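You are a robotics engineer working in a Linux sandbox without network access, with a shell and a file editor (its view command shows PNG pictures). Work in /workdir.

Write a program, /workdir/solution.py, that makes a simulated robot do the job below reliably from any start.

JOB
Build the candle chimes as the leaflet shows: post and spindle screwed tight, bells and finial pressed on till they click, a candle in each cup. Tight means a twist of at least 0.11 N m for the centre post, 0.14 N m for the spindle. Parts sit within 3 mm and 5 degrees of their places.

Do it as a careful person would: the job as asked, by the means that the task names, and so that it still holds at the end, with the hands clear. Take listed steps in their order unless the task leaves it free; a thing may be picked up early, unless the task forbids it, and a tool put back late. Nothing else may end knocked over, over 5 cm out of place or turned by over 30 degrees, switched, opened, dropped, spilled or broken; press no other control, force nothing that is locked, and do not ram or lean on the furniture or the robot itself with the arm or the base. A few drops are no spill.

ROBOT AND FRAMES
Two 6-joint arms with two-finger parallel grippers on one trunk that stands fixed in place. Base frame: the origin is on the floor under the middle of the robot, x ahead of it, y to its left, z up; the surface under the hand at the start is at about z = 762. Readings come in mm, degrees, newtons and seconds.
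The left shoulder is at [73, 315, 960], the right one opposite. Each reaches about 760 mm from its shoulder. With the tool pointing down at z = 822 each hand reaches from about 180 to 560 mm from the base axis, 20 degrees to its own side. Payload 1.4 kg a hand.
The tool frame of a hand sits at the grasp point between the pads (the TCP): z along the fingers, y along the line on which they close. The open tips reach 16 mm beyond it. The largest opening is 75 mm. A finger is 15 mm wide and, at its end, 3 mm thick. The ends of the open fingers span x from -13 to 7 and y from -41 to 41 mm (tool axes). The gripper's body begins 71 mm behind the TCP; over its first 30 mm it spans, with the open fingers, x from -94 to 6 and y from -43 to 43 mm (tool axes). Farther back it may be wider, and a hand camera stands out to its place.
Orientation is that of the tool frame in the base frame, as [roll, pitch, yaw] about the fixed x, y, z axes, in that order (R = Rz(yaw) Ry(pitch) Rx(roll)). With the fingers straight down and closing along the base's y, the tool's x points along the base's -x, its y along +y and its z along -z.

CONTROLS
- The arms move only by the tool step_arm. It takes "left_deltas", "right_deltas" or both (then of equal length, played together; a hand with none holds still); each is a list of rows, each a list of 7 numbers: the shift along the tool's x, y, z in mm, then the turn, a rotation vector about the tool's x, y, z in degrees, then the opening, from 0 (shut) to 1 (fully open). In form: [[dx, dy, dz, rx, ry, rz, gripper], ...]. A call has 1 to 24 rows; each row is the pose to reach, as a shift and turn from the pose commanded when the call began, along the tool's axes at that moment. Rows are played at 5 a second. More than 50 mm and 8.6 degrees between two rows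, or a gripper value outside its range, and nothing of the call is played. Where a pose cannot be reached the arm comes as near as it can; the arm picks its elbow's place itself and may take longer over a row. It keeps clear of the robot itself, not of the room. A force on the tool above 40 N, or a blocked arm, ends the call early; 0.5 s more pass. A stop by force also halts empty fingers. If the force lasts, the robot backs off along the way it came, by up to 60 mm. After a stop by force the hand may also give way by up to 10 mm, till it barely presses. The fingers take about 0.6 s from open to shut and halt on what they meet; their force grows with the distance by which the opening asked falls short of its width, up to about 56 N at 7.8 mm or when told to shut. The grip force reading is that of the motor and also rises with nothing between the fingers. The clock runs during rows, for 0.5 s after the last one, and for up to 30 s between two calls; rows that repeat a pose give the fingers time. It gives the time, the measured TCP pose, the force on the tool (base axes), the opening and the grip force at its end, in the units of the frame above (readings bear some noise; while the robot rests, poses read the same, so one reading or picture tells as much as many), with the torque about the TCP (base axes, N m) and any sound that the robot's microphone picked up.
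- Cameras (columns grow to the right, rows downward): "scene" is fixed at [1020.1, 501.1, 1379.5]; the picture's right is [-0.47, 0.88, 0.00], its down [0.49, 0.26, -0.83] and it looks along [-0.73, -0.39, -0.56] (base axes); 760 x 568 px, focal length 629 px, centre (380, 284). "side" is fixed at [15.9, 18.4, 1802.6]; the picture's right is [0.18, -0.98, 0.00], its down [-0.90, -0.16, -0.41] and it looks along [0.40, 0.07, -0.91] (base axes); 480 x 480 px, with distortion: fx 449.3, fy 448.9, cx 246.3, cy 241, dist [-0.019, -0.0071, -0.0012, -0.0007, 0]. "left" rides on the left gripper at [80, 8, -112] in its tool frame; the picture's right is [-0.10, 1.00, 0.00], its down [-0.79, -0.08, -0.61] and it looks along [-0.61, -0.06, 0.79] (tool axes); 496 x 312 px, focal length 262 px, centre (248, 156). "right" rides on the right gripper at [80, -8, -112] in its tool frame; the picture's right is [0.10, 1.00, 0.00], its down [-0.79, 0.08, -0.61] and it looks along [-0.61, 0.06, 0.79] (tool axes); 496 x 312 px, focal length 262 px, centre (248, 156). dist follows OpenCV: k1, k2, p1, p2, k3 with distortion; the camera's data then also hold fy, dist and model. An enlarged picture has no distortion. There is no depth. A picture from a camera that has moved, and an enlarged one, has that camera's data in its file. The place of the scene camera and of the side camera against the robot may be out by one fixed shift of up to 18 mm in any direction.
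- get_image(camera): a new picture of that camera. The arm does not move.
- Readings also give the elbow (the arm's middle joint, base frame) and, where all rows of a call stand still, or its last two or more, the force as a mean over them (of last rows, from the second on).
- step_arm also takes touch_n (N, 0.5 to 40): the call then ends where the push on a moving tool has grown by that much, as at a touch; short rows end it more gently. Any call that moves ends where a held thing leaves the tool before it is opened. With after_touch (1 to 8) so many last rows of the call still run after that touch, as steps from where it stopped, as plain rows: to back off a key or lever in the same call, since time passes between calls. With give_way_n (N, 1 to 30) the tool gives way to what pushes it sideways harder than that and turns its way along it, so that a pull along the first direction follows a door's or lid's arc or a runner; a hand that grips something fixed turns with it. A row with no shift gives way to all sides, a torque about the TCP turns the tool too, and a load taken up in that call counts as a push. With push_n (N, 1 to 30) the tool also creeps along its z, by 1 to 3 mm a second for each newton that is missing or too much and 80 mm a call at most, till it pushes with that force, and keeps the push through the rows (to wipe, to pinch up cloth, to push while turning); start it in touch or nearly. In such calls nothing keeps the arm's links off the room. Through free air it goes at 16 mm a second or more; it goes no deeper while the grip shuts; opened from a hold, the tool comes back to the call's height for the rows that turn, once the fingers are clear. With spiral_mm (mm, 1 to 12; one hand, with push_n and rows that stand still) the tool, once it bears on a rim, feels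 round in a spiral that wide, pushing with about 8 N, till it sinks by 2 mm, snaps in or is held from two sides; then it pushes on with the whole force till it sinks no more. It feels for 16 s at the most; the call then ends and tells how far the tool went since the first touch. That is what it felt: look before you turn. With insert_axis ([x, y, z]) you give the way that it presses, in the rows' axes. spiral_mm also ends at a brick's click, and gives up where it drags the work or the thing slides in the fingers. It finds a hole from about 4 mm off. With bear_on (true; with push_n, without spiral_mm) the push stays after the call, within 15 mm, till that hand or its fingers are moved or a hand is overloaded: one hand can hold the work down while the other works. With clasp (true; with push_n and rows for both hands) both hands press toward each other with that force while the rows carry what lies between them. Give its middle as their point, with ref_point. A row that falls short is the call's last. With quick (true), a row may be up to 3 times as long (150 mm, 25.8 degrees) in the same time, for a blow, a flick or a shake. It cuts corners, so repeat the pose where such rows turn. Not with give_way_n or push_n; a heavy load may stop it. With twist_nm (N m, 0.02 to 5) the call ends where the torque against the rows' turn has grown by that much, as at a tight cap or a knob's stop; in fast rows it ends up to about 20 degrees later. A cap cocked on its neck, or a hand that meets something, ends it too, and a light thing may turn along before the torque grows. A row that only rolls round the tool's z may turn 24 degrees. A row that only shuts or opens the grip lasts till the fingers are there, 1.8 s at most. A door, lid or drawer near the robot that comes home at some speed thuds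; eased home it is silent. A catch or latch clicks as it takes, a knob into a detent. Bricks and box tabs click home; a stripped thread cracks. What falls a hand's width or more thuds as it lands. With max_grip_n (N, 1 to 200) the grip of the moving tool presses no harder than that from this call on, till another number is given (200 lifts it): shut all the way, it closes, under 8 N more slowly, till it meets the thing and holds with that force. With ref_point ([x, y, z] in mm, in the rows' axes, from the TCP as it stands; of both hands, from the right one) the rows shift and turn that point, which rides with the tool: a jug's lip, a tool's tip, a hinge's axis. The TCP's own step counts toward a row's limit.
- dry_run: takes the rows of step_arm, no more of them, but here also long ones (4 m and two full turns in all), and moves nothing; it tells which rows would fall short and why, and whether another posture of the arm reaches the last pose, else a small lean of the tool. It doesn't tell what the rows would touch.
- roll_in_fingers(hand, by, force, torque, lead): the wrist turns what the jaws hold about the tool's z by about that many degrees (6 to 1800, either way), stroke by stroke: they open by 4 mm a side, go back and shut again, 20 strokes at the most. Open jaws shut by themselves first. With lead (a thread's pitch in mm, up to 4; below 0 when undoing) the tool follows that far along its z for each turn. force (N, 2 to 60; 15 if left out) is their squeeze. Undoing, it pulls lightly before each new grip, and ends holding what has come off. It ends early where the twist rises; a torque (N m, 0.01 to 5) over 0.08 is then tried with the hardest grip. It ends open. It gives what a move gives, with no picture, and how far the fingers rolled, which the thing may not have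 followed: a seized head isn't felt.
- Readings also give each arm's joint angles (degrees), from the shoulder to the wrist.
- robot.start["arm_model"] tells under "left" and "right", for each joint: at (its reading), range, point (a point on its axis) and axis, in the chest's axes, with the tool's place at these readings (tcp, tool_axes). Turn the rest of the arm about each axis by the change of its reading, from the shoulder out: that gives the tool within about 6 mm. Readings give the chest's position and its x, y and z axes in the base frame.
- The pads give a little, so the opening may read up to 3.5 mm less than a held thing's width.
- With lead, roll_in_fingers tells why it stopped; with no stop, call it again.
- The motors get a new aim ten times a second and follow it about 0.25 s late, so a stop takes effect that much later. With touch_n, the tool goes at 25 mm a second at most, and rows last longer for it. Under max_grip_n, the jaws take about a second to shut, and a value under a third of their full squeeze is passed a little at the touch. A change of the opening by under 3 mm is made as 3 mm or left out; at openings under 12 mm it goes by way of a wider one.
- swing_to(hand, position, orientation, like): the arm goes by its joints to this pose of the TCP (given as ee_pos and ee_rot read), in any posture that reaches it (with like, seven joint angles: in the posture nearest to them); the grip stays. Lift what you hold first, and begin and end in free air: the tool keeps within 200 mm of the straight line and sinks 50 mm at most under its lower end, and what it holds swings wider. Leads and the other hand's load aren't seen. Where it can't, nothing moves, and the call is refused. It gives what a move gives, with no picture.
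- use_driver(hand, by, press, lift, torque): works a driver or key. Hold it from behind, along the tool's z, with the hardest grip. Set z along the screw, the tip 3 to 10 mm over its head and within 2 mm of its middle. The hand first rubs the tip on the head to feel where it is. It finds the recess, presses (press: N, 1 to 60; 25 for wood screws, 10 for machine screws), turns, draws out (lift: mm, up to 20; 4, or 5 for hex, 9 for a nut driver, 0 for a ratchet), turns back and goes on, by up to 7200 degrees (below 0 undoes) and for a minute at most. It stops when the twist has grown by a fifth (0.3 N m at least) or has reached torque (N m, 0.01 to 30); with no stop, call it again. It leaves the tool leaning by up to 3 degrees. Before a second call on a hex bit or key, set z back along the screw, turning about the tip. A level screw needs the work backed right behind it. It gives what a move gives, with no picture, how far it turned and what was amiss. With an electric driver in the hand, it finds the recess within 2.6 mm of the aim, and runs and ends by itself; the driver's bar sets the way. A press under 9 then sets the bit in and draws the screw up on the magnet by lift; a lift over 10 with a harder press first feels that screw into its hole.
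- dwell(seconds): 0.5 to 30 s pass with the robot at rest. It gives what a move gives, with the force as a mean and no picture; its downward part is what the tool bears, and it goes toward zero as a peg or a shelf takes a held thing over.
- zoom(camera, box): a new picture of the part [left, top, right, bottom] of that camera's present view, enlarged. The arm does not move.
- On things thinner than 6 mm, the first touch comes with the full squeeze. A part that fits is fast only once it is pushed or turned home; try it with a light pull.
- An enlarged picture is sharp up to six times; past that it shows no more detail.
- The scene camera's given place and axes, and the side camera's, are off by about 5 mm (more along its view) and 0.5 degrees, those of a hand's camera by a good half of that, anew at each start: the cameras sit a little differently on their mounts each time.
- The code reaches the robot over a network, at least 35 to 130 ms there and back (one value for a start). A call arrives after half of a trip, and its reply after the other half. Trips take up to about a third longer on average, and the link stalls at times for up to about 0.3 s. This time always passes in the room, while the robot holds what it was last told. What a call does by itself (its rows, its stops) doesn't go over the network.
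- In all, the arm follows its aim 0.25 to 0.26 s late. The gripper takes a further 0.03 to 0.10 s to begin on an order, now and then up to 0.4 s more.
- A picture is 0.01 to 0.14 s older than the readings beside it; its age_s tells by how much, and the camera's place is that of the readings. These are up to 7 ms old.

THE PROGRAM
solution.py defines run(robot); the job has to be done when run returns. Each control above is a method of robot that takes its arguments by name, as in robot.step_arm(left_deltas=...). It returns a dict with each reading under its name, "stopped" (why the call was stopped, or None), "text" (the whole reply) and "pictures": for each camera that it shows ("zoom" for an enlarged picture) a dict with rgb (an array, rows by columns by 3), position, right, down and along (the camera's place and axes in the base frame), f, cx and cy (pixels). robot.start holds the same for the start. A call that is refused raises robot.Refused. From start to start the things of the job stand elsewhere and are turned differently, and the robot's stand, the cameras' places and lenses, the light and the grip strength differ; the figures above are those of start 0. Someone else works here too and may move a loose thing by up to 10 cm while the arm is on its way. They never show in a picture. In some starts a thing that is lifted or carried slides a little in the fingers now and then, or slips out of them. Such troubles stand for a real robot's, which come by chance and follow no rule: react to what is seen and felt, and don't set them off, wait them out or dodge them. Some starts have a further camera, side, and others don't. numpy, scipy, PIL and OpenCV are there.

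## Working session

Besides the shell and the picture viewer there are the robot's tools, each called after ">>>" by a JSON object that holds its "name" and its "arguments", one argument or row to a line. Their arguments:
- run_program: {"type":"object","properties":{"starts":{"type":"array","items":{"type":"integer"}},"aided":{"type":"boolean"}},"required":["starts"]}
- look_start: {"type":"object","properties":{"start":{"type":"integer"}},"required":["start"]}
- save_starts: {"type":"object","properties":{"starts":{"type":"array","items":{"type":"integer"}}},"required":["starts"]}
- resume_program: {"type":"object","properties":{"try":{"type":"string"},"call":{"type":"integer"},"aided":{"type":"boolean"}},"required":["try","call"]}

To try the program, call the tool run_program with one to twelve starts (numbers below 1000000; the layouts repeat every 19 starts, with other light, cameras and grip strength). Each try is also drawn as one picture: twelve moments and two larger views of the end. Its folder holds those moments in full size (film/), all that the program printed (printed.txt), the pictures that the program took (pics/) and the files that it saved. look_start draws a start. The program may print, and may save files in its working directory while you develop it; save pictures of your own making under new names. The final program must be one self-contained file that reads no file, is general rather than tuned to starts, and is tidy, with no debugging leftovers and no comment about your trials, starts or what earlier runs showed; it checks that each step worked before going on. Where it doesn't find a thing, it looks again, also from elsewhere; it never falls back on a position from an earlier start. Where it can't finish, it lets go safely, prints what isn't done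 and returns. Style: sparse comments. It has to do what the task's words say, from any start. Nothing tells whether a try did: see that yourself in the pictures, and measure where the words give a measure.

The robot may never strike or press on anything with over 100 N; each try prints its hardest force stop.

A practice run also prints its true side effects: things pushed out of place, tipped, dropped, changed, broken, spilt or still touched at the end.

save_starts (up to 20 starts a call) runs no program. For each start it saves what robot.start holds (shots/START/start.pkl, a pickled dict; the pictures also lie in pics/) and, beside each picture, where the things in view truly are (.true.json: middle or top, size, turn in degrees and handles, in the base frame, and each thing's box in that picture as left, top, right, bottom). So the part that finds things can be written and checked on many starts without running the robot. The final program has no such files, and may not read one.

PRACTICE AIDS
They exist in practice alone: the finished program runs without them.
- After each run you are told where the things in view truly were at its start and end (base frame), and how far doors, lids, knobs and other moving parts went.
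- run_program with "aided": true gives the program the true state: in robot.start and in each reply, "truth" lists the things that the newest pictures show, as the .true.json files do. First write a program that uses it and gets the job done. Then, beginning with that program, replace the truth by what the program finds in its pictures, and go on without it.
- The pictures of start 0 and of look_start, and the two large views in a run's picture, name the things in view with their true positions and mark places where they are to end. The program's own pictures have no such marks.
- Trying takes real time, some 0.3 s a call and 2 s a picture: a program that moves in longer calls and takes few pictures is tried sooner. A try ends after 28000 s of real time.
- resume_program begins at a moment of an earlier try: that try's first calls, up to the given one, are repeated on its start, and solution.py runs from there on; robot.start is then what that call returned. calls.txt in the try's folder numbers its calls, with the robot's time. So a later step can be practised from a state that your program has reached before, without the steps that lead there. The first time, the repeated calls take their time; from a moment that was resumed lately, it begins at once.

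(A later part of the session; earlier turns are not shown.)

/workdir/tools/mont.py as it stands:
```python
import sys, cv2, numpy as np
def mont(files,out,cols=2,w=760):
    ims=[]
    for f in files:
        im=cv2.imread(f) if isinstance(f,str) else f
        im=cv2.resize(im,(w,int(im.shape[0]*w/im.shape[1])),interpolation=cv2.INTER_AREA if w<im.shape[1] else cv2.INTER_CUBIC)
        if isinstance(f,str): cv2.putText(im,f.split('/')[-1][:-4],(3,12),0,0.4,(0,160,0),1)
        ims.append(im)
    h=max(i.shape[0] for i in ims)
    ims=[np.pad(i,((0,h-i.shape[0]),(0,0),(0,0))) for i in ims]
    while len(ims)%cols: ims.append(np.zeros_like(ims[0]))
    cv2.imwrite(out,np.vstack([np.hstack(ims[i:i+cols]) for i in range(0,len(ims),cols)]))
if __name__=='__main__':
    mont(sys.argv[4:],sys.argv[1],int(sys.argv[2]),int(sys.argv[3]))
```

View /tmp/m.png

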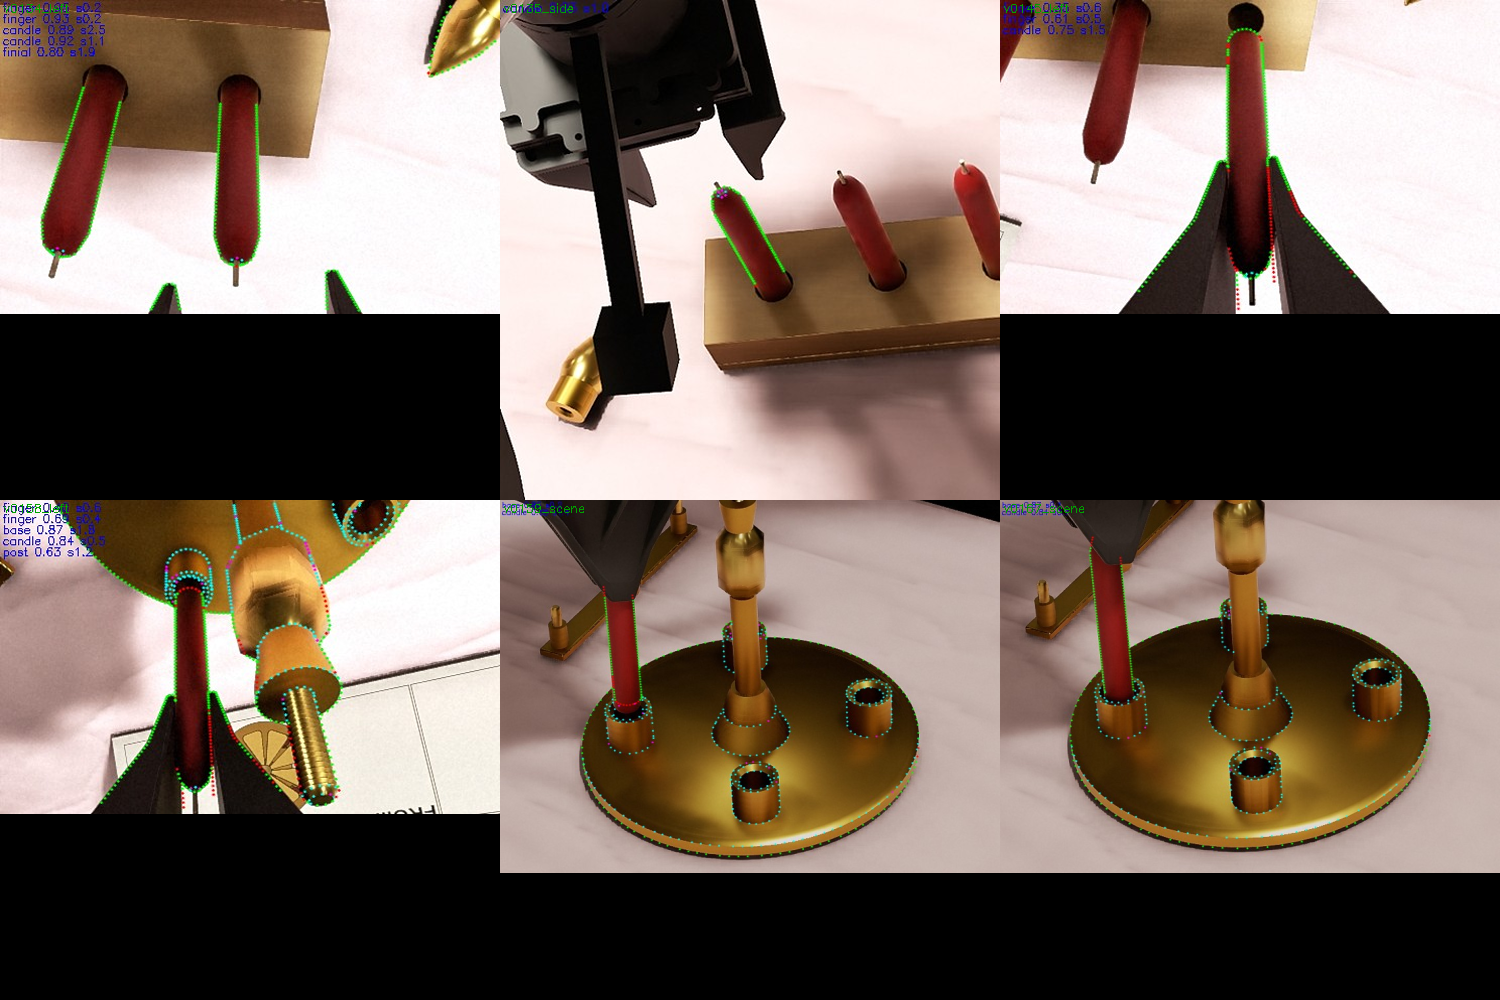

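```bash
cd /workdir && grep -v '@' runs/010_start0/log.txt | cut -c1-150 | sed -n '/STEP 7 /,/STEP 8/p' | sed 's/ sd.*//' | awk '/ARCS/{f=1} f&&/#/&&!/twist/&&!/max_gr=200/&&!/L5 /&&!/R5 /{next} {print}' | grep -v -e CHECK | head -90
```

```text
STEP 7 
CHOSEN spindle right pitch 78 [ 14.4  23.9 130.1  31.8  78.7  56.6] [ 45.4  20.  132.2 -50.4  78.8  -3.8] 
  #301 t440 L12 409.2mm 50.0d g34 > 252.2 471.9 985.3 F0,-0,0 M0.01 op34.3 sq0   
  #302 t441 R1 0.0mm 0.0d g45 > 248.3 -469.9 988.9 F-0,0,-0 M0.00 op45.2 sq0   
  #303 t444 R10 339.4mm 23.4d g45 > 278.0 -176.6 826.9 F2,-1,-1 M0.03 op45.2 sq0   
  #306 t446 R4 29.1mm 5.3d g45 touch_=10 > 273.5 -176.0 799.0 F0,-1,2 M0.04 op45.2 sq0   
  #308 t448 R4 17.0mm 1.3d g45 touch_=8 > 272.8 -175.8 782.1 F0,1,0 M0.03 op45.2 sq0   
  #310 t449 R2 2.8mm 0.8d g45 > 274.1 -177.3 780.7 F-0,1,0 M-0.03 op45.2 sq0   
  #311 t452 R4 0.0mm 0.0d g0 max_gr=30 > 274.6 -177.0 780.7 F-1,-1,-0 M-0.02 op21.4 sq26   
  #312 t454 R7 42.2mm 0.0d g0 > 271.8 -177.0 818.8 F-0,-0,-1 M0.05 op21.4 sq26   
    TRUE spindle 293,-198,811 y15 t90 f800; 
  #314 t459 R22 310.1mm 128.6d g0 > 391.4 77.5 954.8 F-2,1,1 M-0.05 op21.4 sq26   
hover off [-0.8  2.1 29.3] tilt 1.3
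    TRUE post 395,83,853 y-131 t0 f784; spindle 393,84,984 y-127 t1 f944; 
  #317 t461 R3 16.7mm 1.3d g0 touch_=9 > 389.9 76.6 935.6 F-0,0,0 M-0.01 op21.4 sq26   
  #318 t462 R2 1.9mm 0.3d g0 > 391.2 76.5 935.4 F-1,0,0 M-0.05 op21.4 sq26   
  #319 t463 R2 2.3mm 0.3d g0 > 390.5 76.0 934.3 F2,2,-3 M-0.02 op21.4 sq26   
hover off [-1.1 -0.7  9.4] tilt 0.5
    TRUE post 395,83,853 y-131 t0 f784; spindle 395,82,964 y-127 t0 f924; 
  #322 t465 R2 3.7mm 0.5d g0 > 389.4 77.7 935.2 F-0,0,-1 M0.02 op21.4 sq26   
  #323 t466 R2 2.4mm 0.3d g0 > 390.1 77.4 937.1 F-1,-1,-0 M-0.01 op21.4 sq26   
hover off [-0.3 -1.  13. ] tilt 0.0
    TRUE post 395,83,853 y-131 t0 f784; spindle 396,82,968 y-127 t0 f928; 
  #326 t467 R2 1.0mm 0.0d g0 > 390.5 77.0 937.7 F2,1,-2 M-0.01 op21.4 sq26   
hover off [-0.2 -0.6 13.3] tilt 0.1
    TRUE post 395,83,853 y-131 t0 f784; spindle 396,82,968 y-127 t1 f928; 
  #329 t470 R7 19.5mm 0.1d g0 touch_=7 > 391.3 77.8 929.3 F-1,-2,2 M0.00 op21.4 sq26   
LEFT 5.2 
lowered off [ 1.2 -0.6  5.7] tilt 1.4
    TRUE post 395,83,853 y-131 t0 f784; spindle 396,83,961 y-127 t2 f920; 
  #332 t473 R7 5.5mm 40.0d g0 twist_=0.2 > 388.7 81.4 929.9 F-1,-2,0 M0.02 op21.4 sq26   
went -39.600467321595744 
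  #333 t474 R3 0.0mm 0.0d g37 > 389.5 82.5 930.8 F0,-1,0 M0.00 op37.4 sq0   
  #334 t476 R6 40.2mm 0.0d g37 > 389.0 81.8 962.6 F0,-1,-1 M0.01 op37.4 sq0   
caught off [-0. -0.  1.] tilt 0.4
    TRUE post 395,83,853 y-131 t0 f784; spindle 395,83,957 y-167 t0 f917; 
ARCS [('l', 0, 0), ('l', -12, 32), ('l', 45, 138), ('l', 60, 112), ('l', 75, 38), ('r', 0, 0), ('r', -12, -8), ('r', 45, 122), ('r', 60, 104), ('r', 7
back off [ 0.2 -0.   2.1] tilt 0.5
    TRUE post 395,83,853 y-131 t0 f784; spindle 395,83,957 y-167 t0 f917; 
  #347 t534 L22 16.8mm 160.0d g0 twist_=0.18 > 396.0 90.3 930.8 F-3,0,-1 M-0.02 op20.7 sq21   
went -160 total -160 
back off [ 0.2 -0.   2.1] tilt 0.5
    TRUE post 395,83,853 y-131 t0 f784; spindle 395,83,957 y36 t0 f917; 
  #352 t550 L22 16.4mm 160.1d g0 twist_=0.18 > 396.0 89.8 931.0 F-3,1,-1 M0.03 op20.7 sq22   
went -160 total -320 
back off [ 0.2 -0.   2.1] tilt 0.5
    TRUE post 395,83,853 y-131 t0 f784; spindle 395,83,956 y-127 t0 f916; 
  #359 t568 L22 14.3mm 160.1d g0 twist_=0.18 > 395.4 88.7 929.5 F-6,0,-1 M-0.04 op21.1 sq22   
went -160 total -480 
back off [ 0.2 -0.   2.1] tilt 0.5
    TRUE post 395,83,853 y-131 t0 f784; spindle 395,83,956 y74 t0 f916; 
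  #366 t586 L22 14.2mm 160.0d g0 twist_=0.18 > 395.2 88.7 931.5 F-1,0,-1 M0.02 op20.1 sq20   
went -160 total -640 
back off [ 0.2 -0.   2.1] tilt 0.5
    TRUE post 395,83,853 y-131 t0 f784; spindle 395,83,955 y-89 t0 f915; 
  #371 t602 L22 13.6mm 160.1d g0 twist_=0.18 > 395.3 88.4 931.5 F-3,1,-2 M0.02 op21.1 sq21   
went -160 total -800 
back off [ 0.2 -0.   2.1] tilt 0.5
    TRUE post 395,83,853 y-131 t0 f784; spindle 395,83,955 y110 t0 f915; 
  #377 t618 L22 14.9mm 160.1d g0 twist_=0.18 > 395.5 89.4 931.2 F-2,1,-1 M0.02 op20.1 sq22   
went -160 total -960 
back off [ 0.2 -0.   2.1] tilt 0.5
    TRUE post 395,83,853 y-131 t0 f784; spindle 395,83,954 y-46 t0 f914; 
  #384 t636 L22 13.5mm 160.0d g0 twist_=0.18 > 395.3 88.3 931.5 F-2,1,-0 M-0.03 op21.1 sq21   
went -160 total -1120 
back off [ 0.2 -0.   2.1] tilt 0.5
    TRUE post 395,83,853 y-131 t0 f784; spindle 395,83,954 y153 t0 f914; 
  #391 t654 L22 14.5mm 160.0d g0 twist_=0.18 > 395.8 89.4 933.4 F-3,-1,-1 M-0.04 op19.7 sq21   
went -160 total -1280 
back off [ 0.2 -0.   2.1] tilt 0.5
    TRUE post 395,83,853 y-131 t0 f784; spindle 395,83,954 y-1 t0 f914; 
  #398 t671 L22 14.8mm 160.0d g0 twist_=0.18 > 395.2 89.3 930.0 F-2,1,-1 M0.02 op21.1 sq22   
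went -160 total -1440 
back off [ 0.2 -0.   2.1] tilt 0.5
    TRUE post 395,83,853 y-131 t0 f784; spindle 395,83,953 y-162 t0 f913; 
  #404 t688 L22 15.4mm 160.1d g0 twist_=0.18 > 395.4 88.5 930.2 F-2,0,-1 M-0.01 op20.1 sq22   
went -160 total -1600 
back off [ 0.2 -0.   2.1] tilt 0.5
    TRUE post 395,83,853 y-131 t0 f784; spindle 395,83,953 y44 t0 f913; 
  #411 t706 L22 15.7mm 160.0d g0 twist_=0.18 > 395.6 90.0 929.9 F-7,1,-4 M0.08 op21.1 sq21   
went -160 total -1761 
back off [ 0.2 -0.   2.1] tilt 0.5
    TRUE post 395,83,853 y-131 t0 f784; spindle 395,83,952 y-116 t0 f912; 
  #417 t723 L22 14.6mm 160.1d g0 twist_=0.18 > 394.2 87.4 930.2 F-6,2,-3 M-0.02 op19.7 sq21   
went -160 total -1921 
back off [ 0.2 -0.   2.1] tilt 0.5
    TRUE post 395,82,853 y-131 t0 f784; spindle 395,82,952 y89 t0 f912; 
  #424 t740 L22 14.4mm 160.0d g0 twist_=0.18 > 395.6 89.5 929.6 F-4,-0,-2 M0.03 op21.1 sq21   
went -160 total -2081 
back off [ 0.2 -0.   2.1] tilt 0.5
```

```bash
cd /workdir && grep -v '@' runs/010_start4/log.txt | cut -c1-170 | sed -n '/STEP 8 /,/STEP 9/p' | sed 's/ sd.*//' | grep -v -e CHECK | sed -n '/hover/,$p' | tail -42
```

```text
    TRUE arm 304,37,912 y165 t0 f899; bell 360,18,961 y-179 t1 f945; bell 482,64,777 y-26 t0 f762; 
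  #588 t999 L3 14.3mm 0.1d g0 touch_=9 > 360.8 23.5 963.0 F1,-1,0 M0.01 op12.8 sq40   
  #589 t1000 L2 3.0mm 0.6d g0 > 360.6 24.2 964.0 F2,-1,-0 M0.02 op12.8 sq41   
  #590 t1001 L2 1.8mm 0.2d g0 > 360.9 24.5 965.7 F-0,-0,-1 M-0.03 op12.8 sq41   
hover off [-1.3 -0.5 28.1] tilt 0.3
    TRUE arm 304,37,912 y165 t0 f899; bell 362,21,946 y-179 t1 f931; bell 482,64,777 y-26 t0 f762; 
  #593 t1003 L2 1.8mm 0.3d g0 > 361.0 24.6 966.1 F1,-0,-0 M0.03 op12.8 sq41   
  #594 t1004 L2 1.1mm 0.3d g0 > 360.2 24.3 967.4 F2,-1,-0 M0.00 op12.8 sq41   
  #595 t1005 L2 1.3mm 0.3d g0 > 358.9 24.5 966.6 F0,0,-1 M-0.04 op12.8 sq41   
hover off [ 0.  -1.  28.9] tilt 0.2
    TRUE arm 304,37,912 y165 t0 f899; bell 360,22,947 y-179 t1 f932; bell 482,64,777 y-26 t0 f762; 
  #598 t1007 L2 1.1mm 0.2d g0 > 360.0 25.1 968.4 F-1,1,-1 M-0.01 op12.8 sq40   
  #599 t1008 L2 2.3mm 0.3d g0 > 360.1 24.7 968.5 F0,0,1 M0.04 op12.8 sq41   
  #600 t1009 L2 2.3mm 0.4d g0 > 359.9 24.0 964.1 F-2,2,-1 M-0.01 op12.8 sq41   
hover off [ 0.3  0.1 26.3] tilt 0.5
    TRUE arm 304,37,912 y165 t0 f899; bell 360,21,944 y-179 t1 f929; bell 482,64,777 y-26 t0 f762; 
  #603 t1011 L11 32.3mm 0.5d g0 touch_=7 > 359.8 24.4 961.4 F-0,1,0 M0.01 op12.8 sq41 row 4 (left): the force on the tool changed by as much as was asked; t  
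LEFT 23.5 
lowered off [ 0.1  0.4 23.3] tilt 0.4
    TRUE arm 304,37,912 y165 t0 f899; bell 361,20,942 y-179 t1 f926; bell 482,64,777 y-26 t0 f762; 
  #606 t1013 L5 5.0mm 0.0d g0 > 359.0 24.5 956.1 F0,-0,0 M0.01 op12.8 sq40   
    TRUE base 305,36,779 y-108 t0 f762; bell 360,21,936 y-179 t1 f921; bell 482,64,777 y-26 t0 f762; 
  #608 t1015 L5 5.0mm 0.0d g0 > 359.3 24.5 951.3 F1,0,1 M0.00 op12.8 sq41   
    TRUE base 305,36,779 y-108 t0 f762; bell 360,21,932 y-179 t1 f916; bell 482,64,777 y-26 t0 f762; 
  #610 t1016 L5 5.0mm 0.0d g0 > 359.1 24.6 947.6 F1,-1,-0 M0.01 op12.8 sq41   
    TRUE base 305,36,779 y-108 t0 f762; bell 360,21,928 y-179 t1 f913; bell 482,64,777 y-26 t0 f762; 
  #612 t1018 L5 5.0mm 0.0d g0 > 359.2 24.7 941.5 F1,-0,1 M0.02 op12.8 sq40   
    TRUE base 305,36,779 y-108 t0 f762; bell 360,21,923 y-179 t1 f907; bell 482,64,777 y-26 t0 f762; 
  #614 t1020 L5 5.0mm 0.0d g0 > 359.4 24.7 941.3 F2,-2,5 M-0.03 op12.8 sq40   
    TRUE base 305,36,779 y-108 t0 f762; bell 360,21,922 y-179 t1 f907; bell 482,64,777 y-26 t0 f762; 
  #616 t1022 L5 5.0mm 0.0d g0 > 358.9 24.8 941.1 F0,-0,5 M-0.03 op12.8 sq40   
    TRUE base 305,36,779 y-108 t0 f762; bell 360,21,922 y-179 t1 f907; bell 482,64,777 y-26 t0 f762; 
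  #618 t1024 L5 5.0mm 0.0d g0 > 359.0 24.4 940.9 F2,-2,8 M-0.02 op12.8 sq40   
    TRUE base 305,36,779 y-108 t0 f762; bell 361,21,922 y-179 t0 f907; bell 482,64,777 y-26 t0 f762; 
  #620 t1026 L5 5.0mm 0.0d g0 > 359.0 24.1 940.8 F1,0,11 M0.02 op12.8 sq41   
    TRUE base 305,36,779 y-108 t0 f762; bell 361,21,922 y-179 t0 f907; bell 482,64,777 y-26 t0 f762; 
  #622 t1027 L3 8.5mm 0.0d g0 > 358.9 24.5 941.2 F-3,2,3 M-0.01 op12.8 sq41   
  #623 t1028 L3 0.0mm 0.0d g30 > 358.7 24.6 938.7 F-1,2,2 M0.00 op29.9 sq0   
  #624 t1030 L6 40.0mm 0.0d g30 > 360.4 23.4 971.3 F-1,0,-0 M-0.02 op29.9 sq0   
DONE off [0.2 0.2 3.3] tilt 1.1
    TRUE arm 304,37,912 y165 t0 f899; bell 360,21,922 y-178 t0 f907; bell 482,64,777 y-26 t0 f762; 
STEP 9 
```

```bash
cd /workdir && for s in 0 4; do grep -v '@' runs/010_start$s/log.txt | cut -c1-130 | sed -n '/STEP 7 /,/STEP 8/p' | sed 's/ sd.*//' | tail -19 | grep -v CHECK; done; grep -v '@' runs/010_start4/log.txt | cut -c1-150 | sed -n '/STEP 7 /,/STEP 8/p' | grep -e CHOSEN -e LEFT -e ARCS -e went
```

```text
  #462 t805 L5 0.2mm 3.1d g0 > 394.3 85.7 931.9 F0,-1,3 M0.33 op19.7 sq56   
  #463 t807 L5 0.2mm 3.1d g0 > 395.1 85.7 931.9 F1,-0,3 M0.28 op19.7 sq56   
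  #464 t808 L5 0.2mm 3.1d g0 > 395.8 85.8 931.6 F-1,-1,3 M0.34 op19.7 sq56   
    TRUE base 408,87,779 y145 t0 f762; 
  #465 t810 L5 0.2mm 3.1d g0 > 395.7 85.6 931.9 F0,2,2 M0.05 op19.7 sq55   
  #466 t811 L3 0.0mm 0.0d g41 > 392.9 84.5 926.6 F-1,1,-0 M0.04 op40.5 sq0   
  #467 t813 L5 1.7mm 37.8d g41 > 388.4 82.0 924.5 F-1,2,-2 M-0.01 op40.5 sq0   
back off [ 0.2 -0.   2.1] tilt 0.5
    TRUE post 408,87,853 y-156 t0 f784; spindle 408,87,951 y127 t0 f911; 
  #468 t814 L2 9.1mm 1.1d g41 touch_=9 > 390.9 78.3 932.7 F-2,2,-1 M-0.01 op40.5 sq0   
  #469 t816 L3 0.0mm 0.0d g0 max_gr=25 > 386.5 74.0 928.8 F-4,4,-2 M-0.03 op0.0 sq40   
  #470 t822 L22 25.7mm 160.0d g0 twist_=0.18 > 398.1 106.9 932.9 F-3,3,-0 M0.00 op0.0 sq41   
went -159 total -2368 
  #471 t827 L3 0.0mm 0.0d g41 > 388.7 109.3 935.0 F-2,3,2 M-0.02 op37.1 sq0   
  #472 t829 L6 45.0mm 0.0d g41 > 401.8 103.3 972.5 F1,0,-1 M-0.01 op40.8 sq0   
SCREWED off [ 0.1  0.  -2.4] tilt 0.5
    TRUE post 408,89,853 y-157 t0 f784; spindle 408,89,951 y125 t0 f911; 
STEP 8 
  #556 t948 L4 10.0mm 0.0d g0 > 297.3 34.0 931.9 F-1,-2,4 M0.20 op20.3 sq56   
  #557 t950 L5 0.2mm 3.1d g0 > 297.8 34.6 931.4 F0,-1,4 M0.28 op20.6 sq58   
  #558 t951 L5 0.1mm 3.1d g0 > 297.1 34.7 931.4 F-0,-1,5 M0.33 op20.6 sq58   
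  #559 t953 L5 0.2mm 3.1d g0 > 297.1 35.2 931.1 F-1,-1,6 M0.26 op20.9 sq58   
  #560 t954 L5 0.2mm 3.1d g0 > 297.7 36.4 931.1 F-0,-2,4 M0.18 op20.9 sq58   
  #561 t956 L5 0.1mm 3.1d g0 > 297.8 37.0 930.9 F-1,-2,4 M0.12 op20.9 sq57   
  #562 t957 L5 0.1mm 3.1d g0 > 298.1 37.7 930.6 F-1,-1,4 M0.13 op20.9 sq58   
  #563 t959 L5 0.2mm 3.1d g0 > 298.7 38.4 930.3 F-0,-0,4 M0.13 op20.6 sq58   
  #564 t961 L5 0.2mm 3.1d g0 > 299.0 38.9 930.2 F-1,-1,3 M0.08 op20.6 sq57   
  #565 t962 L5 0.2mm 3.1d g0 > 299.2 39.1 930.2 F-0,-1,3 M0.05 op20.3 sq56   
  #566 t964 L5 0.2mm 3.1d g0 > 298.9 39.0 930.1 F-1,1,4 M-0.03 op20.0 sq54   
    TRUE base 305,36,779 y-108 t0 f762; 
  #567 t965 L5 0.2mm 3.1d g0 > 298.5 38.4 930.3 F-1,2,1 M-0.08 op20.0 sq54   
  #568 t967 L3 0.0mm 0.0d g41 > 297.7 37.2 929.0 F-0,1,1 M0.03 op40.9 sq0   
  #569 t969 L6 45.1mm 0.0d g41 > 297.2 37.1 965.3 F0,0,-0 M0.02 op40.9 sq0   
SCREWED off [-0.  -0.1 -3.4] tilt 0.2
    TRUE post 305,36,853 y-92 t0 f784; spindle 305,36,951 y162 t0 f911; 
STEP 8 
CHOSEN spindle right pitch 78 [  38.2   50.1   81.4   42.7   99.5 -110.6] [ 57.5   2.6 155.4 -56.9  97.6   6. ] 
LEFT 4.6 
went -22.63343984332232 
ARCS [('l', 0, 0), ('l', -12, 48), ('l', 45, 154), ('l', 60, 104), ('l', 75, -34), ('r', 0, 0), ('r', -12, 24), ('r', 45, 138), ('r', 60, 128), ('r', 
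went -170 total -170 
went -170 total -340 
went -170 total -510 
went -170 total -680 
went -170 total -850 
went -170 total -1020 
went -170 total -1191 
went -170 total -1361 
went -170 total -1531 
went -170 total -1700 
went -170 total -1871 
went -170 total -2041 
went -143 total -2184 
went -2 total -2186 
went -4 total -2191 
went -3 total -2194 
```

```bash
cd /workdir && cat runs/010_start0/log.txt | cut -c1-130 | sed -n '/STEP 8 /,/STEP 9/p' | sed 's/ sd.*//; s/; bell [0-9,]*777.*f762;//' | grep -v -e CHECK | head -56
```

```text
STEP 8 
CHOSEN bell left pitch 15 [-28.3   5.5 144.   14.9  89.    0. ] [31.9 12.6 99.4 53.  90.4  9.7] 
  #474 t832 L1 0.0mm 0.0d g38 > 401.9 103.0 972.8 F0,0,-0 M-0.03 op37.7 sq0   
  #475 t836 L20 361.6mm 141.6d g38 > 270.3 404.5 838.5 F2,-0,-1 M0.03 op37.7 sq0   
   @476 left: fing 88/0.0 fing 96/0.0 bell 82/5.7 
   @477 side: bell 85/1.8 
  #478 t839 L5 32.1mm 2.3d g38 touch_=10 > 273.3 416.1 813.3 F0,0,-0 M0.01 op37.7 sq0   
   @479 left: fing 83/0.0 fing 92/0.0 bell 90/1.1 
  #480 t841 L4 16.5mm 0.4d g38 touch_=8 > 271.9 415.1 796.9 F0,1,-0 M-0.01 op37.7 sq0   
   @481 left: fing 78/0.0 fing 92/0.0 bell 88/1.0 
  #482 t842 L2 2.0mm 0.2d g38 > 272.3 416.0 796.1 F2,2,-0 M0.04 op37.7 sq0   
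  #483 t843 L2 1.1mm 0.1d g38 > 272.1 415.4 795.3 F-2,-1,-1 M0.00 op37.7 sq0   
  #484 t845 L4 0.0mm 0.0d g0 max_gr=50 > 272.1 415.6 795.4 F0,0,1 M-0.03 op12.6 sq46   
  #485 t847 L7 41.9mm 0.0d g0 > 270.9 415.4 835.3 F1,-0,-1 M0.01 op12.6 sq46   
   @486 left: fing 37/0.0 fing 74/0.0 bell 81/0.5 
    TRUE bell 275,417,817 y89 t1 f802 
  #487 t851 L15 345.0mm 50.5d g0 > 348.4 113.7 980.0 F-0,1,0 M0.00 op12.6 sq46   
   @488 left: fing 36/0.0 fing 74/0.0 arm 61/4.8 bell 81/0.3 base 31/3.7 cand 16/3.4 cand 6/2.2 cand 11/2.2 cand 42/3.6 post 67/2.
   @489 scene: arm 11/0.1 bell 25/0.5 
hover off [-2.4 -0.4 45.4] tilt 1.2
    TRUE arm 409,89,912 y-36 t0 f899; bell 354,112,960 y39 t1 f944 
  #490 t854 L3 17.1mm 1.2d g0 touch_=9 > 353.1 113.4 967.3 F-0,-1,-1 M-0.01 op12.6 sq46   
  #491 t855 L2 2.6mm 0.5d g0 > 352.0 113.5 965.4 F0,1,-0 M0.02 op12.6 sq46   
  #492 t856 L2 1.1mm 0.3d g0 > 351.1 113.4 963.6 F2,-1,0 M0.01 op12.6 sq46   
   @493 left: fing 39/0.0 fing 66/0.0 arm 49/1.2 bell 82/0.1 base 25/0.7 cand 7/0.2 cand 4/0.3 cand 12/0.4 cand 20/1.9 post 62/0.4
   @494 scene: arm 12/0.1 bell 22/0.8 
hover off [-1.  -0.5 26.5] tilt 0.3
    TRUE arm 408,89,912 y-36 t0 f899; bell 355,113,941 y39 t2 f925 
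  #495 t857 L2 2.3mm 0.3d g0 > 351.2 113.5 963.9 F-1,-1,-1 M0.01 op12.6 sq46   
  #496 t858 L2 2.1mm 0.4d g0 > 351.0 114.0 965.5 F0,-0,-2 M-0.01 op12.6 sq46   
  #497 t859 L2 0.5mm 0.7d g0 > 350.7 113.3 966.9 F2,0,-0 M-0.05 op12.6 sq46   
   @498 left: fing 38/0.0 fing 70/0.0 arm 38/0.6 bell 83/0.1 base 23/2.4 cand 10/0.8 cand 4/0.2 cand 10/2.8 cand 52/2.9 post 55/1.
   @499 scene: arm 12/0.1 bell 23/0.5 
hover off [-0.7 -0.5 29.3] tilt 0.4
    TRUE arm 409,89,912 y-36 t0 f899; bell 356,114,944 y39 t2 f928 
  #500 t862 L12 35.3mm 0.4d g0 touch_=7 > 352.1 116.6 954.9 F0,1,-1 M0.02 op12.6 sq46 row 8 (left): the force on the tool changed 
LEFT 17.4 
   @501 left: fing 43/0.0 fing 68/0.0 arm 22/0.8 bell 80/0.0 
   @502 scene: arm 14/0.0 bell 25/1.1 
lowered off [ 3.2  1.1 17.4] tilt 0.9
    TRUE arm 409,89,912 y-36 t0 f899; bell 358,117,932 y39 t1 f916 
  #503 t865 L5 5.0mm 0.0d g0 > 352.4 116.8 954.4 F1,0,4 M0.01 op12.6 sq46   
   @504 scene: arm 13/0.0 bell 71!3/4.8 
    TRUE base 408,89,779 y143 t0 f762; bell 358,117,931 y39 t1 f916 
  #505 t866 L5 5.0mm 0.0d g0 > 352.7 119.6 950.9 F2,-2,7 M0.04 op12.6 sq46   
   @506 scene: arm 14/0.0 bell 71/0.3 
    TRUE base 408,89,779 y143 t0 f762; bell 358,117,931 y39 t1 f916 
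  #507 t868 L5 5.0mm 0.0d g0 > 352.6 119.7 950.4 F-0,-0,8 M0.03 op12.6 sq46   
   @508 scene: arm 14/0.0 bell 77/0.3 
    TRUE base 408,89,779 y143 t0 f762; bell 358,117,931 y39 t1 f916 
  #509 t870 L5 5.0mm 0.0d g0 > 352.5 120.1 949.7 F-2,1,10 M0.01 op12.6 sq46   
   @510 scene: arm 13/0.1 bell 76/0.5 
    TRUE base 408,89,779 y143 t0 f762; bell 358,117,931 y39 t1 f916 
  #511 t872 L5 5.0mm 0.0d g0 > 352.0 119.7 949.8 F-2,2,13 M0.03 op12.6 sq45   
   @512 scene: arm 13/0.1 bell 76/0.3 
    TRUE base 408,89,779 y143 t0 f762; bell 358,117,931 y39 t1 f916 
```

```bash
cd /workdir && cat runs/010_start0/log.txt | cut -c1-130 | sed -n '/#424 /,/#462/p' | sed 's/ sd.*//' | grep -v CHECK
```

```text
  #424 t740 L22 14.4mm 160.0d g0 twist_=0.18 > 395.6 89.5 929.6 F-4,-0,-2 M0.03 op21.1 sq21   
went -160 total -2081 
  #425 t741 L3 0.0mm 0.0d g41 > 397.0 88.9 930.8 F-2,0,-0 M0.01 op41.1 sq0   
  #426 t746 L21 13.6mm 160.3d g41 > 391.8 78.0 933.4 F-4,4,-2 M-0.04 op41.1 sq0   
back off [ 0.2 -0.   2.1] tilt 0.5
    TRUE post 395,82,853 y-131 t0 f784; spindle 395,82,951 y-72 t0 f911; 
  #427 t747 L2 1.7mm 0.6d g41 > 391.9 78.1 933.7 F0,-0,0 M0.03 op41.1 sq0   
  #428 t748 L2 1.8mm 0.6d g41 > 389.7 77.9 932.5 F1,-0,1 M0.02 op41.1 sq0   
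  #429 t749 L2 1.2mm 0.3d g41 > 389.4 79.9 930.5 F0,-1,0 M-0.01 op41.1 sq0   
  #430 t751 L3 0.0mm 0.0d g0 max_gr=25 > 389.9 80.4 931.6 F1,-1,1 M-0.04 op20.1 sq22   
  #431 t757 L22 13.9mm 160.0d g0 twist_=0.18 > 392.4 88.9 930.0 F2,0,1 M-0.12 op19.7 sq22 row 17 (left): the torque grew by the am
went -118 total -2199 
  #432 t758 L3 0.0mm 0.0d g0 max_gr=200 > 392.6 89.4 929.9 F1,-1,1 M-0.05 op19.4 sq54   
  #433 t760 L4 10.0mm 0.0d g0 > 391.9 88.3 929.2 F-2,3,3 M-0.10 op19.4 sq54   
  #434 t761 L5 0.4mm 2.9d g0 > 392.3 88.7 929.1 F-3,1,2 M0.13 op19.4 sq55   
  #435 t763 L5 0.4mm 2.9d g0 > 392.7 88.6 929.1 F-2,2,4 M0.13 op19.4 sq55   
  #436 t764 L5 0.4mm 2.9d g0 > 393.1 88.8 929.0 F-3,1,3 M0.17 op19.4 sq54   
  #437 t766 L5 0.4mm 2.9d g0 > 393.0 88.5 929.1 F-3,1,3 M0.16 op19.4 sq55   
  #438 t767 L5 0.4mm 2.9d g0 > 393.6 88.9 929.2 F-2,0,3 M0.17 op19.4 sq54   
  #439 t769 L5 0.4mm 2.9d g0 > 394.3 89.0 929.2 F-3,0,3 M0.21 op19.4 sq55   
  #440 t771 L5 0.4mm 2.9d g0 > 394.7 88.9 929.1 F-3,0,2 M0.26 op19.4 sq56   
  #441 t772 L5 0.4mm 2.9d g0 > 394.7 88.4 929.1 F-5,1,2 M0.44 op19.4 sq55   
  #442 t774 L5 0.4mm 2.9d g0 > 396.2 89.8 928.9 F-2,-1,2 M0.21 op19.4 sq55   
  #443 t775 L5 0.5mm 2.9d g0 > 396.7 89.6 929.3 F-3,-0,4 M0.23 op19.4 sq56   
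    TRUE base 397,84,779 y165 t0 f762; 
  #444 t777 L5 0.5mm 2.9d g0 > 395.9 89.3 929.1 F1,1,5 M-0.03 op19.4 sq55   
  #445 t778 L2 3.7mm 0.0d g0 > 395.9 89.3 929.2 F1,1,2 M0.03 op19.4 sq55   
  #446 t779 L3 0.0mm 0.0d g41 > 396.0 89.4 928.0 F-0,-0,0 M-0.03 op41.5 sq0   
  #447 t784 L19 13.2mm 145.0d g41 > 389.4 80.7 924.4 F-3,6,-1 M-0.01 op41.5 sq0   
back off [ 0.2 -0.   2.1] tilt 0.5
    TRUE post 397,84,853 y-136 t0 f784; spindle 397,84,951 y151 t0 f911; 
  #448 t785 L2 9.0mm 1.8d g41 touch_=9 > 389.6 78.8 928.2 F-0,-1,1 M0.01 op41.5 sq0   
  #449 t786 L2 4.7mm 0.6d g41 touch_=9 > 390.9 78.5 934.6 F1,-2,1 M-0.01 op41.5 sq0   
  #450 t787 L2 1.7mm 0.3d g41 > 390.5 78.6 934.1 F0,-1,-0 M0.02 op41.5 sq0   
  #451 t789 L3 0.0mm 0.0d g0 max_gr=25 > 389.8 79.1 933.5 F-0,-0,0 M-0.03 op20.4 sq21   
  #452 t790 L22 15.0mm 160.0d g0 twist_=0.18 > 388.4 79.4 933.2 F-0,1,-1 M-0.07 op19.7 sq20 row 3 (left): the torque grew by the a
went -10 total -2209 
  #453 t791 L3 0.0mm 0.0d g0 max_gr=200 > 388.3 79.3 933.2 F-1,1,0 M0.06 op19.4 sq55   
  #454 t793 L4 10.0mm 0.0d g0 > 388.6 79.2 932.8 F-2,-2,6 M0.07 op19.4 sq54   
  #455 t794 L5 0.2mm 3.1d g0 > 389.1 80.6 932.6 F-1,-0,4 M0.25 op19.4 sq55   
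  #456 t796 L5 0.2mm 3.1d g0 > 389.2 82.0 932.7 F-1,-2,4 M0.36 op19.7 sq56   
  #457 t798 L5 0.2mm 3.1d g0 > 389.6 82.9 932.4 F-2,-1,2 M0.25 op19.7 sq56   
  #458 t799 L5 0.2mm 3.1d g0 > 390.3 84.0 932.2 F-2,-2,3 M0.30 op19.7 sq56   
  #459 t801 L5 0.2mm 3.1d g0 > 391.6 85.1 932.2 F-0,-2,4 M0.31 op19.7 sq56   
  #460 t802 L5 0.2mm 3.1d g0 > 392.5 85.6 931.8 F-1,-1,3 M0.28 op19.7 sq56   
  #461 t804 L5 0.2mm 3.1d g0 > 393.6 85.6 932.1 F0,-0,2 M0.30 op19.7 sq56   
  #462 t805 L5 0.2mm 3.1d g0 > 394.3 85.7 931.9 F0,-1,3 M0.33 op19.7 sq56   
```

```bash
cd /workdir && ls runs/010_start0/v03[2-6]* | tr '\n' ' '; python3 tools/mont.py /tmp/m.png 3 500 runs/010_start0/v0327_right.jpg runs/010_start0/v0328_*.jpg runs/010_start0/v0335_right.jpg runs/010_start0/v0340_left.jpg runs/010_start0/v0342_left.jpg runs/010_start0/v0344_left.jpg
```

```text
runs/010_start0/v0320_right.jpg runs/010_start0/v0321_scene.jpg runs/010_start0/v0324_right.jpg runs/010_start0/v0325_scene.jpg runs/010_start0/v0327_right.jpg runs/010_start0/v0328_scene.jpg runs/010_start0/v0330_right.jpg runs/010_start0/v0331_scene.jpg runs/010_start0/v0335_right.jpg runs/010_start0/v0339_left.jpg runs/010_start0/v0341_left.jpg [ WARN:0@0.021] global loadsave.cpp:275 findDecoder imread_('runs/010_start0/v0340_left.jpg'): can't open/read file: check file path/integrity
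Traceback (most recent call last):
  File "/workdir/tools/mont.py", line 14, in <module>
    mont(sys.argv[4:],sys.argv[1],int(sys.argv[2]),int(sys.argv[3]))
    ~~~~^^^^^^^^^^^^^^^^^^^^^^^^^^^^^^^^^^^^^^^^^^^^^^^^^^^^^^^^^^^^
  File "/workdir/tools/mont.py", line 6, in mont
    im=cv2.resize(im,(w,int(im.shape[0]*w/im.shape[1])),interpolation=cv2.INTER_AREA if w<im.shape[1] else cv2.INTER_CUBIC)
                            ^^^^^^^^
AttributeError: 'NoneType' object has no attribute 'shape'
```

```bash
cd /workdir && python3 tools/mont.py /tmp/m.png 3 500 runs/010_start0/v0327_right.jpg runs/010_start0/v0335_right.jpg runs/010_start0/v0339_left.jpg runs/010_start0/v0341_left.jpg runs/010_start0/v0328_scene.jpg runs/010_start0/v0331_scene.jpg
```

```text
(no output)
```

View /tmp/m.png

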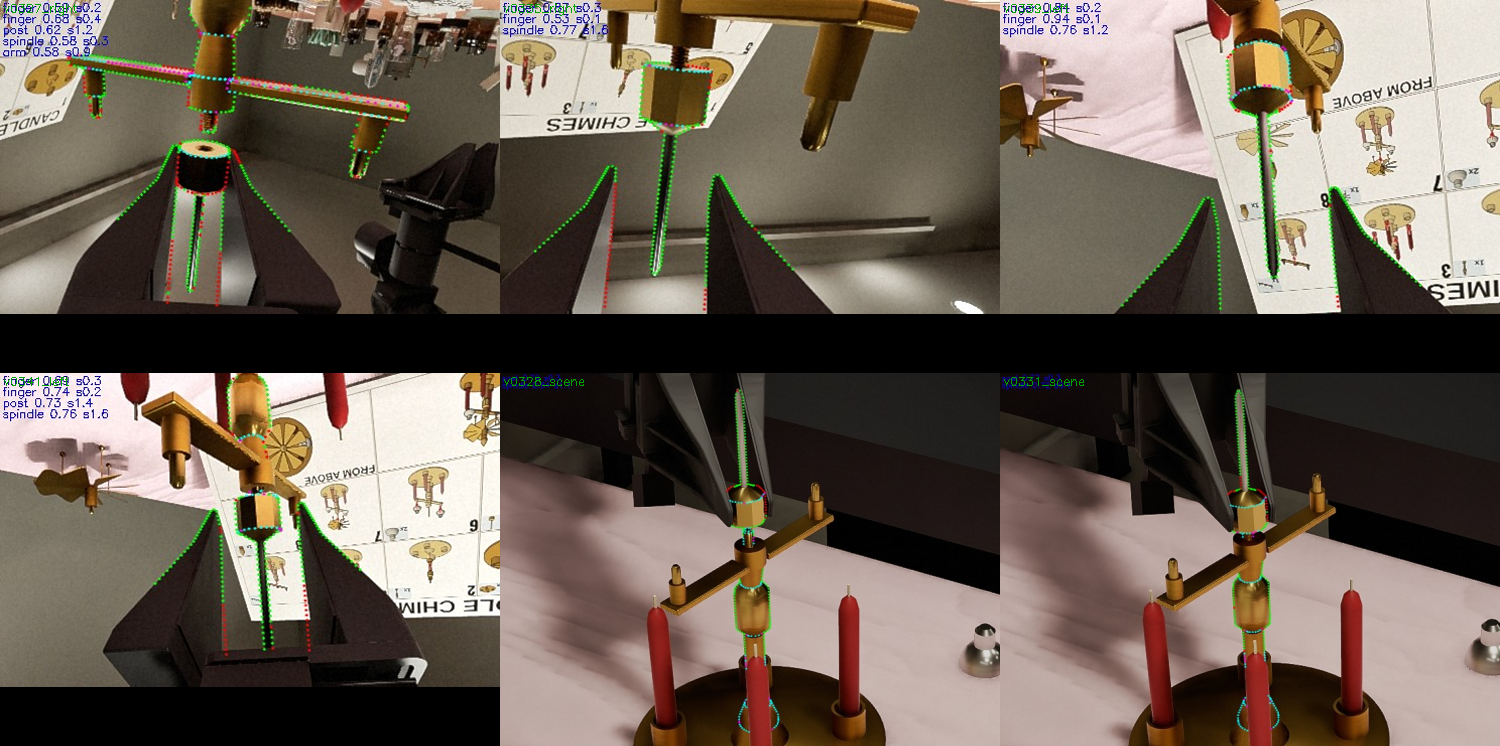

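```bash
cd /workdir && cat runs/010_start0/log.txt | cut -c1-140 | sed -n '/STEP 10 /,$p' | sed 's/ sd.*//; s/fing [0-9]*\/[0-9.]* //g' | grep -v -e CHECK | awk '/hover off/{n++} {print}' | grep -v -e 'R2 ' -e 'L2 ' | head -90
```

```text
STEP 10 
CHOSEN wheel right pitch 45 [  5.5  13.  136.5 -15.5  83.9  -6.7] [47.4 24.  79.9 30.  86.4 -4.9] 
  #580 t945 R1 0.0mm 0.0d g40 > 456.7 60.6 972.2 F-1,-1,-1 M-0.01 op39.8 sq0   
  #581 t949 R12 326.8mm 47.9d g40 > 450.1 -250.9 883.5 F4,0,1 M0.05 op39.8 sq0   
   @582 right: whee 86/4.1 
   @583 scene: whee 67/0.9 
  #584 t952 R5 30.5mm 0.6d g40 touch_=10 > 446.8 -251.6 858.4 F0,0,1 M0.02 op39.8 sq0   
   @585 right: whee 74/0.4 
  #586 t954 R4 18.0mm 0.8d g40 touch_=8 > 447.2 -252.3 840.3 F-1,0,-0 M-0.03 op39.8 sq0   
   @587 right: whee 65/0.2 
  #589 t958 R4 0.0mm 0.0d g0 max_gr=25 > 447.9 -253.2 837.4 F-1,-0,-0 M0.01 op15.0 sq22   
  #590 t960 R7 42.3mm 0.0d g0 > 444.9 -252.8 874.1 F-0,-0,-2 M-0.02 op15.0 sq22   
   @591 right: whee 72/0.3 
    TRUE wheel 451,-252,843 y92 t1 f797; 
  #592 t965 R19 402.2mm 39.3d g0 > 402.4 85.5 1082.9 F5,6,5 M-0.12 op15.0 sq22   
   @593 right: whee 63/0.1 
   @594 scene: whee 76/2.0 spin 69/0.1 
hover off [ 1.6  1.  85. ] tilt 1.4
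    TRUE wheel 405,90,1051 y132 t2 f1004; spindle 408,89,951 y126 t0 f911; 
  #595 t969 R6 58.9mm 1.4d g0 touch_=9 > 405.4 83.7 1024.0 F2,1,-0 M0.02 op15.0 sq21   
   @597 right: whee 61/0.0 spin 85/0.5 bell 26/0.7 bell 37/1.9 
   @598 scene: whee 72/0.7 spin 77/0.1 
hover off [-1.3  0.7 25.9] tilt 0.4
    TRUE wheel 409,88,992 y132 t1 f948; spindle 408,89,951 y126 t0 f911; 
   @600 right: whee 63/0.0 spin 88/0.1 bell 36/0.9 bell 40/2.2 
   @601 scene: whee 74/0.2 spin 80/0.0 
hover off [ 0.1 -0.2 26.4] tilt 0.2
    TRUE wheel 408,89,993 y132 t0 f948; spindle 408,89,951 y126 t0 f911; 
  #602 t975 R11 32.4mm 0.2d g0 touch_=7 > 405.7 83.9 992.9 F-4,-3,-2 M0.04 op15.0 sq21   
LEFT -3.7 
   @603 right: whee 63/0.0 spin 68/0.9 
   @604 scene: whee 74/0.3 spin 82/0.0 
lowered off [ 0.1 -1.  -3.1] tilt 0.2
    TRUE wheel 409,89,963 y132 t0 f918; spindle 409,89,951 y126 t0 f911; 
  #605 t977 R3 0.0mm 0.0d g32 > 405.4 86.0 993.9 F-0,0,-1 M0.00 op32.0 sq0   
  #606 t978 R5 40.0mm 0.0d g32 > 406.6 87.2 1037.8 F-1,-1,-1 M-0.02 op32.0 sq0   
   @607 right: whee 81/0.9 
   @608 scene: whee 75/0.7 spin 82/0.0 
DONE off [-0.1 -0.7 -3.1] tilt 0.1
    TRUE wheel 409,89,963 y132 t0 f919; spindle 408,89,951 y126 t0 f911; 
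STEP 11 
CHOSEN finial left pitch 90 [-24.2  46.4  88.9  52.9  93.7 -25.3] [ 29.2  -9.4 156.6 -57.4  86.6   1.2] 
  #609 t984 R20 584.5mm 97.5d g32 > 251.9 -471.9 986.4 F2,-2,2 M0.00 op32.0 sq0   
  #610 t985 L1 0.0mm 0.0d g42 > 249.5 470.2 986.9 F-0,0,-0 M0.03 op41.8 sq0   
  #611 t987 L8 201.1mm 47.7d g42 > 368.2 469.5 826.8 F-5,-2,1 M0.05 op41.8 sq0   
   @612 left: fini 85!4/3.4 
   @613 scene: fini 85/0.7 
  #614 t990 L5 32.8mm 6.1d g42 touch_=10 > 367.5 468.3 793.4 F5,2,-2 M0.09 op41.8 sq0   
   @615 left: fini 86/2.4 
  #616 t991 L3 9.7mm 0.8d g42 touch_=8 > 368.4 470.8 787.1 F-2,-2,2 M0.05 op41.8 sq0   
   @617 left: fini 82/1.3 
  #621 t996 L4 0.0mm 0.0d g0 max_gr=50 > 367.6 467.8 779.3 F-1,-0,1 M-0.01 op17.0 sq48   
  #622 t998 L7 41.9mm 0.0d g0 > 365.3 467.4 815.5 F-0,0,-0 M0.06 op17.0 sq48   
   @623 left: fini 69/1.3 
    TRUE finial 377,465,809 y64 t95 f795; 
  #624 t1004 L20 434.4mm 98.6d g0 > 400.5 93.4 1039.3 F1,1,1 M0.01 op17.0 sq48   
   @625 left: whee 75/5.1 fini 54/0.2 
   @626 scene: whee 73/0.2 fini 85/1.3 
hover off [-4.1  0.2 29.2] tilt 1.0
    TRUE wheel 409,89,963 y132 t0 f919; finial 405,91,1047 y133 t2 f1026; 
  #627 t1006 L3 12.2mm 1.0d g0 touch_=9 > 403.8 93.1 1021.6 F0,0,1 M0.02 op17.0 sq49   
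   @630 left: whee 70/1.3 fini 49/0.0 
   @631 scene: whee 72/0.1 fini 82/0.0 
hover off [ 0.1 -1.4 17.3] tilt 0.3
    TRUE wheel 409,89,963 y132 t0 f919; finial 408,88,1035 y133 t1 f1014; 
   @635 left: whee 75/0.3 fini 48/0.0 
   @636 scene: whee 73/0.1 fini 81/0.1 
hover off [-0.   0.  17.7] tilt 0.2
    TRUE wheel 409,89,963 y132 t0 f919; finial 408,89,1035 y133 t1 f1015; 
  #637 t1014 L8 23.7mm 0.2d g0 touch_=7 > 405.2 91.8 1007.3 F-0,1,1 M-0.02 op17.0 sq49   
LEFT 1.6 
   @638 left: whee 27/2.0 fini 60/0.0 
   @639 scene: whee 29/0.1 fini 78/0.6 
lowered off [ 1.2 -0.5  1.1] tilt 0.9
    TRUE wheel 408,89,963 y132 t4 f913; finial 410,88,1019 y133 t2 f998; 
  #640 t1016 L5 5.0mm 0.0d g0 > 405.4 92.4 1006.6 F-2,1,2 M0.04 op17.0 sq48   
   @641 scene: whee 31/0.1 fini 80/0.3 
    TRUE base 408,89,779 y143 t0 f762; finial 410,88,1019 y132 t3 f998; 
  #642 t1018 L5 5.0mm 0.0d g0 > 404.8 92.2 1006.6 F-2,1,3 M0.01 op17.0 sq49   
   @643 scene: whee 36/0.0 fini 77/0.1 
    TRUE base 408,89,779 y143 t0 f762; finial 409,89,1019 y132 t4 f998; 
  #644 t1020 L5 5.0mm 0.0d g0 > 405.2 92.5 1006.5 F-4,3,3 M-0.01 op17.0 sq49   
   @645 scene: whee 37/0.1 fini 77/0.3 
    TRUE base 409,89,779 y143 t0 f762; finial 409,89,1019 y132 t5 f998; 
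  #646 t1022 L5 5.0mm 0.0d g0 > 406.8 91.1 1007.1 F-3,1,4 M0.03 op17.0 sq49   
   @647 scene: whee 20/0.0 fini 73/0.1 
    TRUE base 409,88,780 y143 t1 f762; finial 411,88,1020 y132 t5 f998; 
  #648 t1023 L5 5.0mm 0.0d g0 > 406.3 91.6 1006.7 F-4,1,4 M0.05 op17.0 sq48   
   @649 scene: whee 23/0.0 fini 72/0.3 
    TRUE base 409,88,780 y143 t0 f762; finial 410,88,1020 y132 t5 f998; 
```

```bash
cd /workdir && cat runs/010_start4/log.txt | cut -c1-140 | sed -n '/STEP 10 /,/STEP 11/p' | sed 's/ sd.*//; s/fing [0-9]*\/[0-9.]* //g' | grep -v -e CHECK | head -18
```

```text
STEP 10 
CHOSEN wheel left pitch 45 [71.1 63.5 50.  22.  91.7  3. ] [ 43.3 -10.6 118.9  27.9  80.1  -8.7] 
  #684 t1091 L1 0.0mm 0.0d g40 > 248.0 55.2 971.0 F0,0,-1 M0.00 op40.0 sq0   
  #685 t1095 L14 369.7mm 32.2d g40 > 271.7 -305.5 890.6 F0,0,-0 M0.04 op40.0 sq0   
   @686 left: whee 82/10.1 
   @687 side: whee 75/1.5 
  #688 t1097 L4 26.2mm 0.2d g40 touch_=10 > 270.7 -305.4 884.5 F-1,2,-0 M0.04 op40.0 sq0 row 1 (left): the force on the tool changed by as m
   @689 left: whee 80/0.6 
  #690 t1098 L9 44.1mm 0.2d g40 touch_=8 > 269.4 -305.6 885.2 F-2,6,-2 M0.01 op40.0 sq0 row 2 (left): the force on the tool changed by as mu
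   @691 left: whee 81/0.3 
  #692 t1099 L5 46.5mm 0.3d g40 touch_=9 > 269.7 -305.8 883.5 F-1,1,-0 M0.02 op40.0 sq0 row 1 (left): the force on the tool changed by as mu
  #693 t1102 L4 0.0mm 0.0d g0 max_gr=25 > 268.4 -305.1 883.8 F-0,1,-0 M0.00 op0.0 sq29   
  #694 t1104 L7 41.9mm 0.0d g0 > 268.3 -306.6 931.2 F1,-4,-1 M-0.01 op0.0 sq29   
   @695 left: whee 2/1.5 
    TRUE wheel 273,-310,806 y-86 t0 f762; 
  #696 t1108 L13 403.5mm 11.2d g0 > 304.1 39.2 1131.6 F1,-2,0 M0.02 op0.0 sq30   
   @697 left: whee 8/1.3 
   @698 scene: whee 4/1.3 spin 69/0.2 
```

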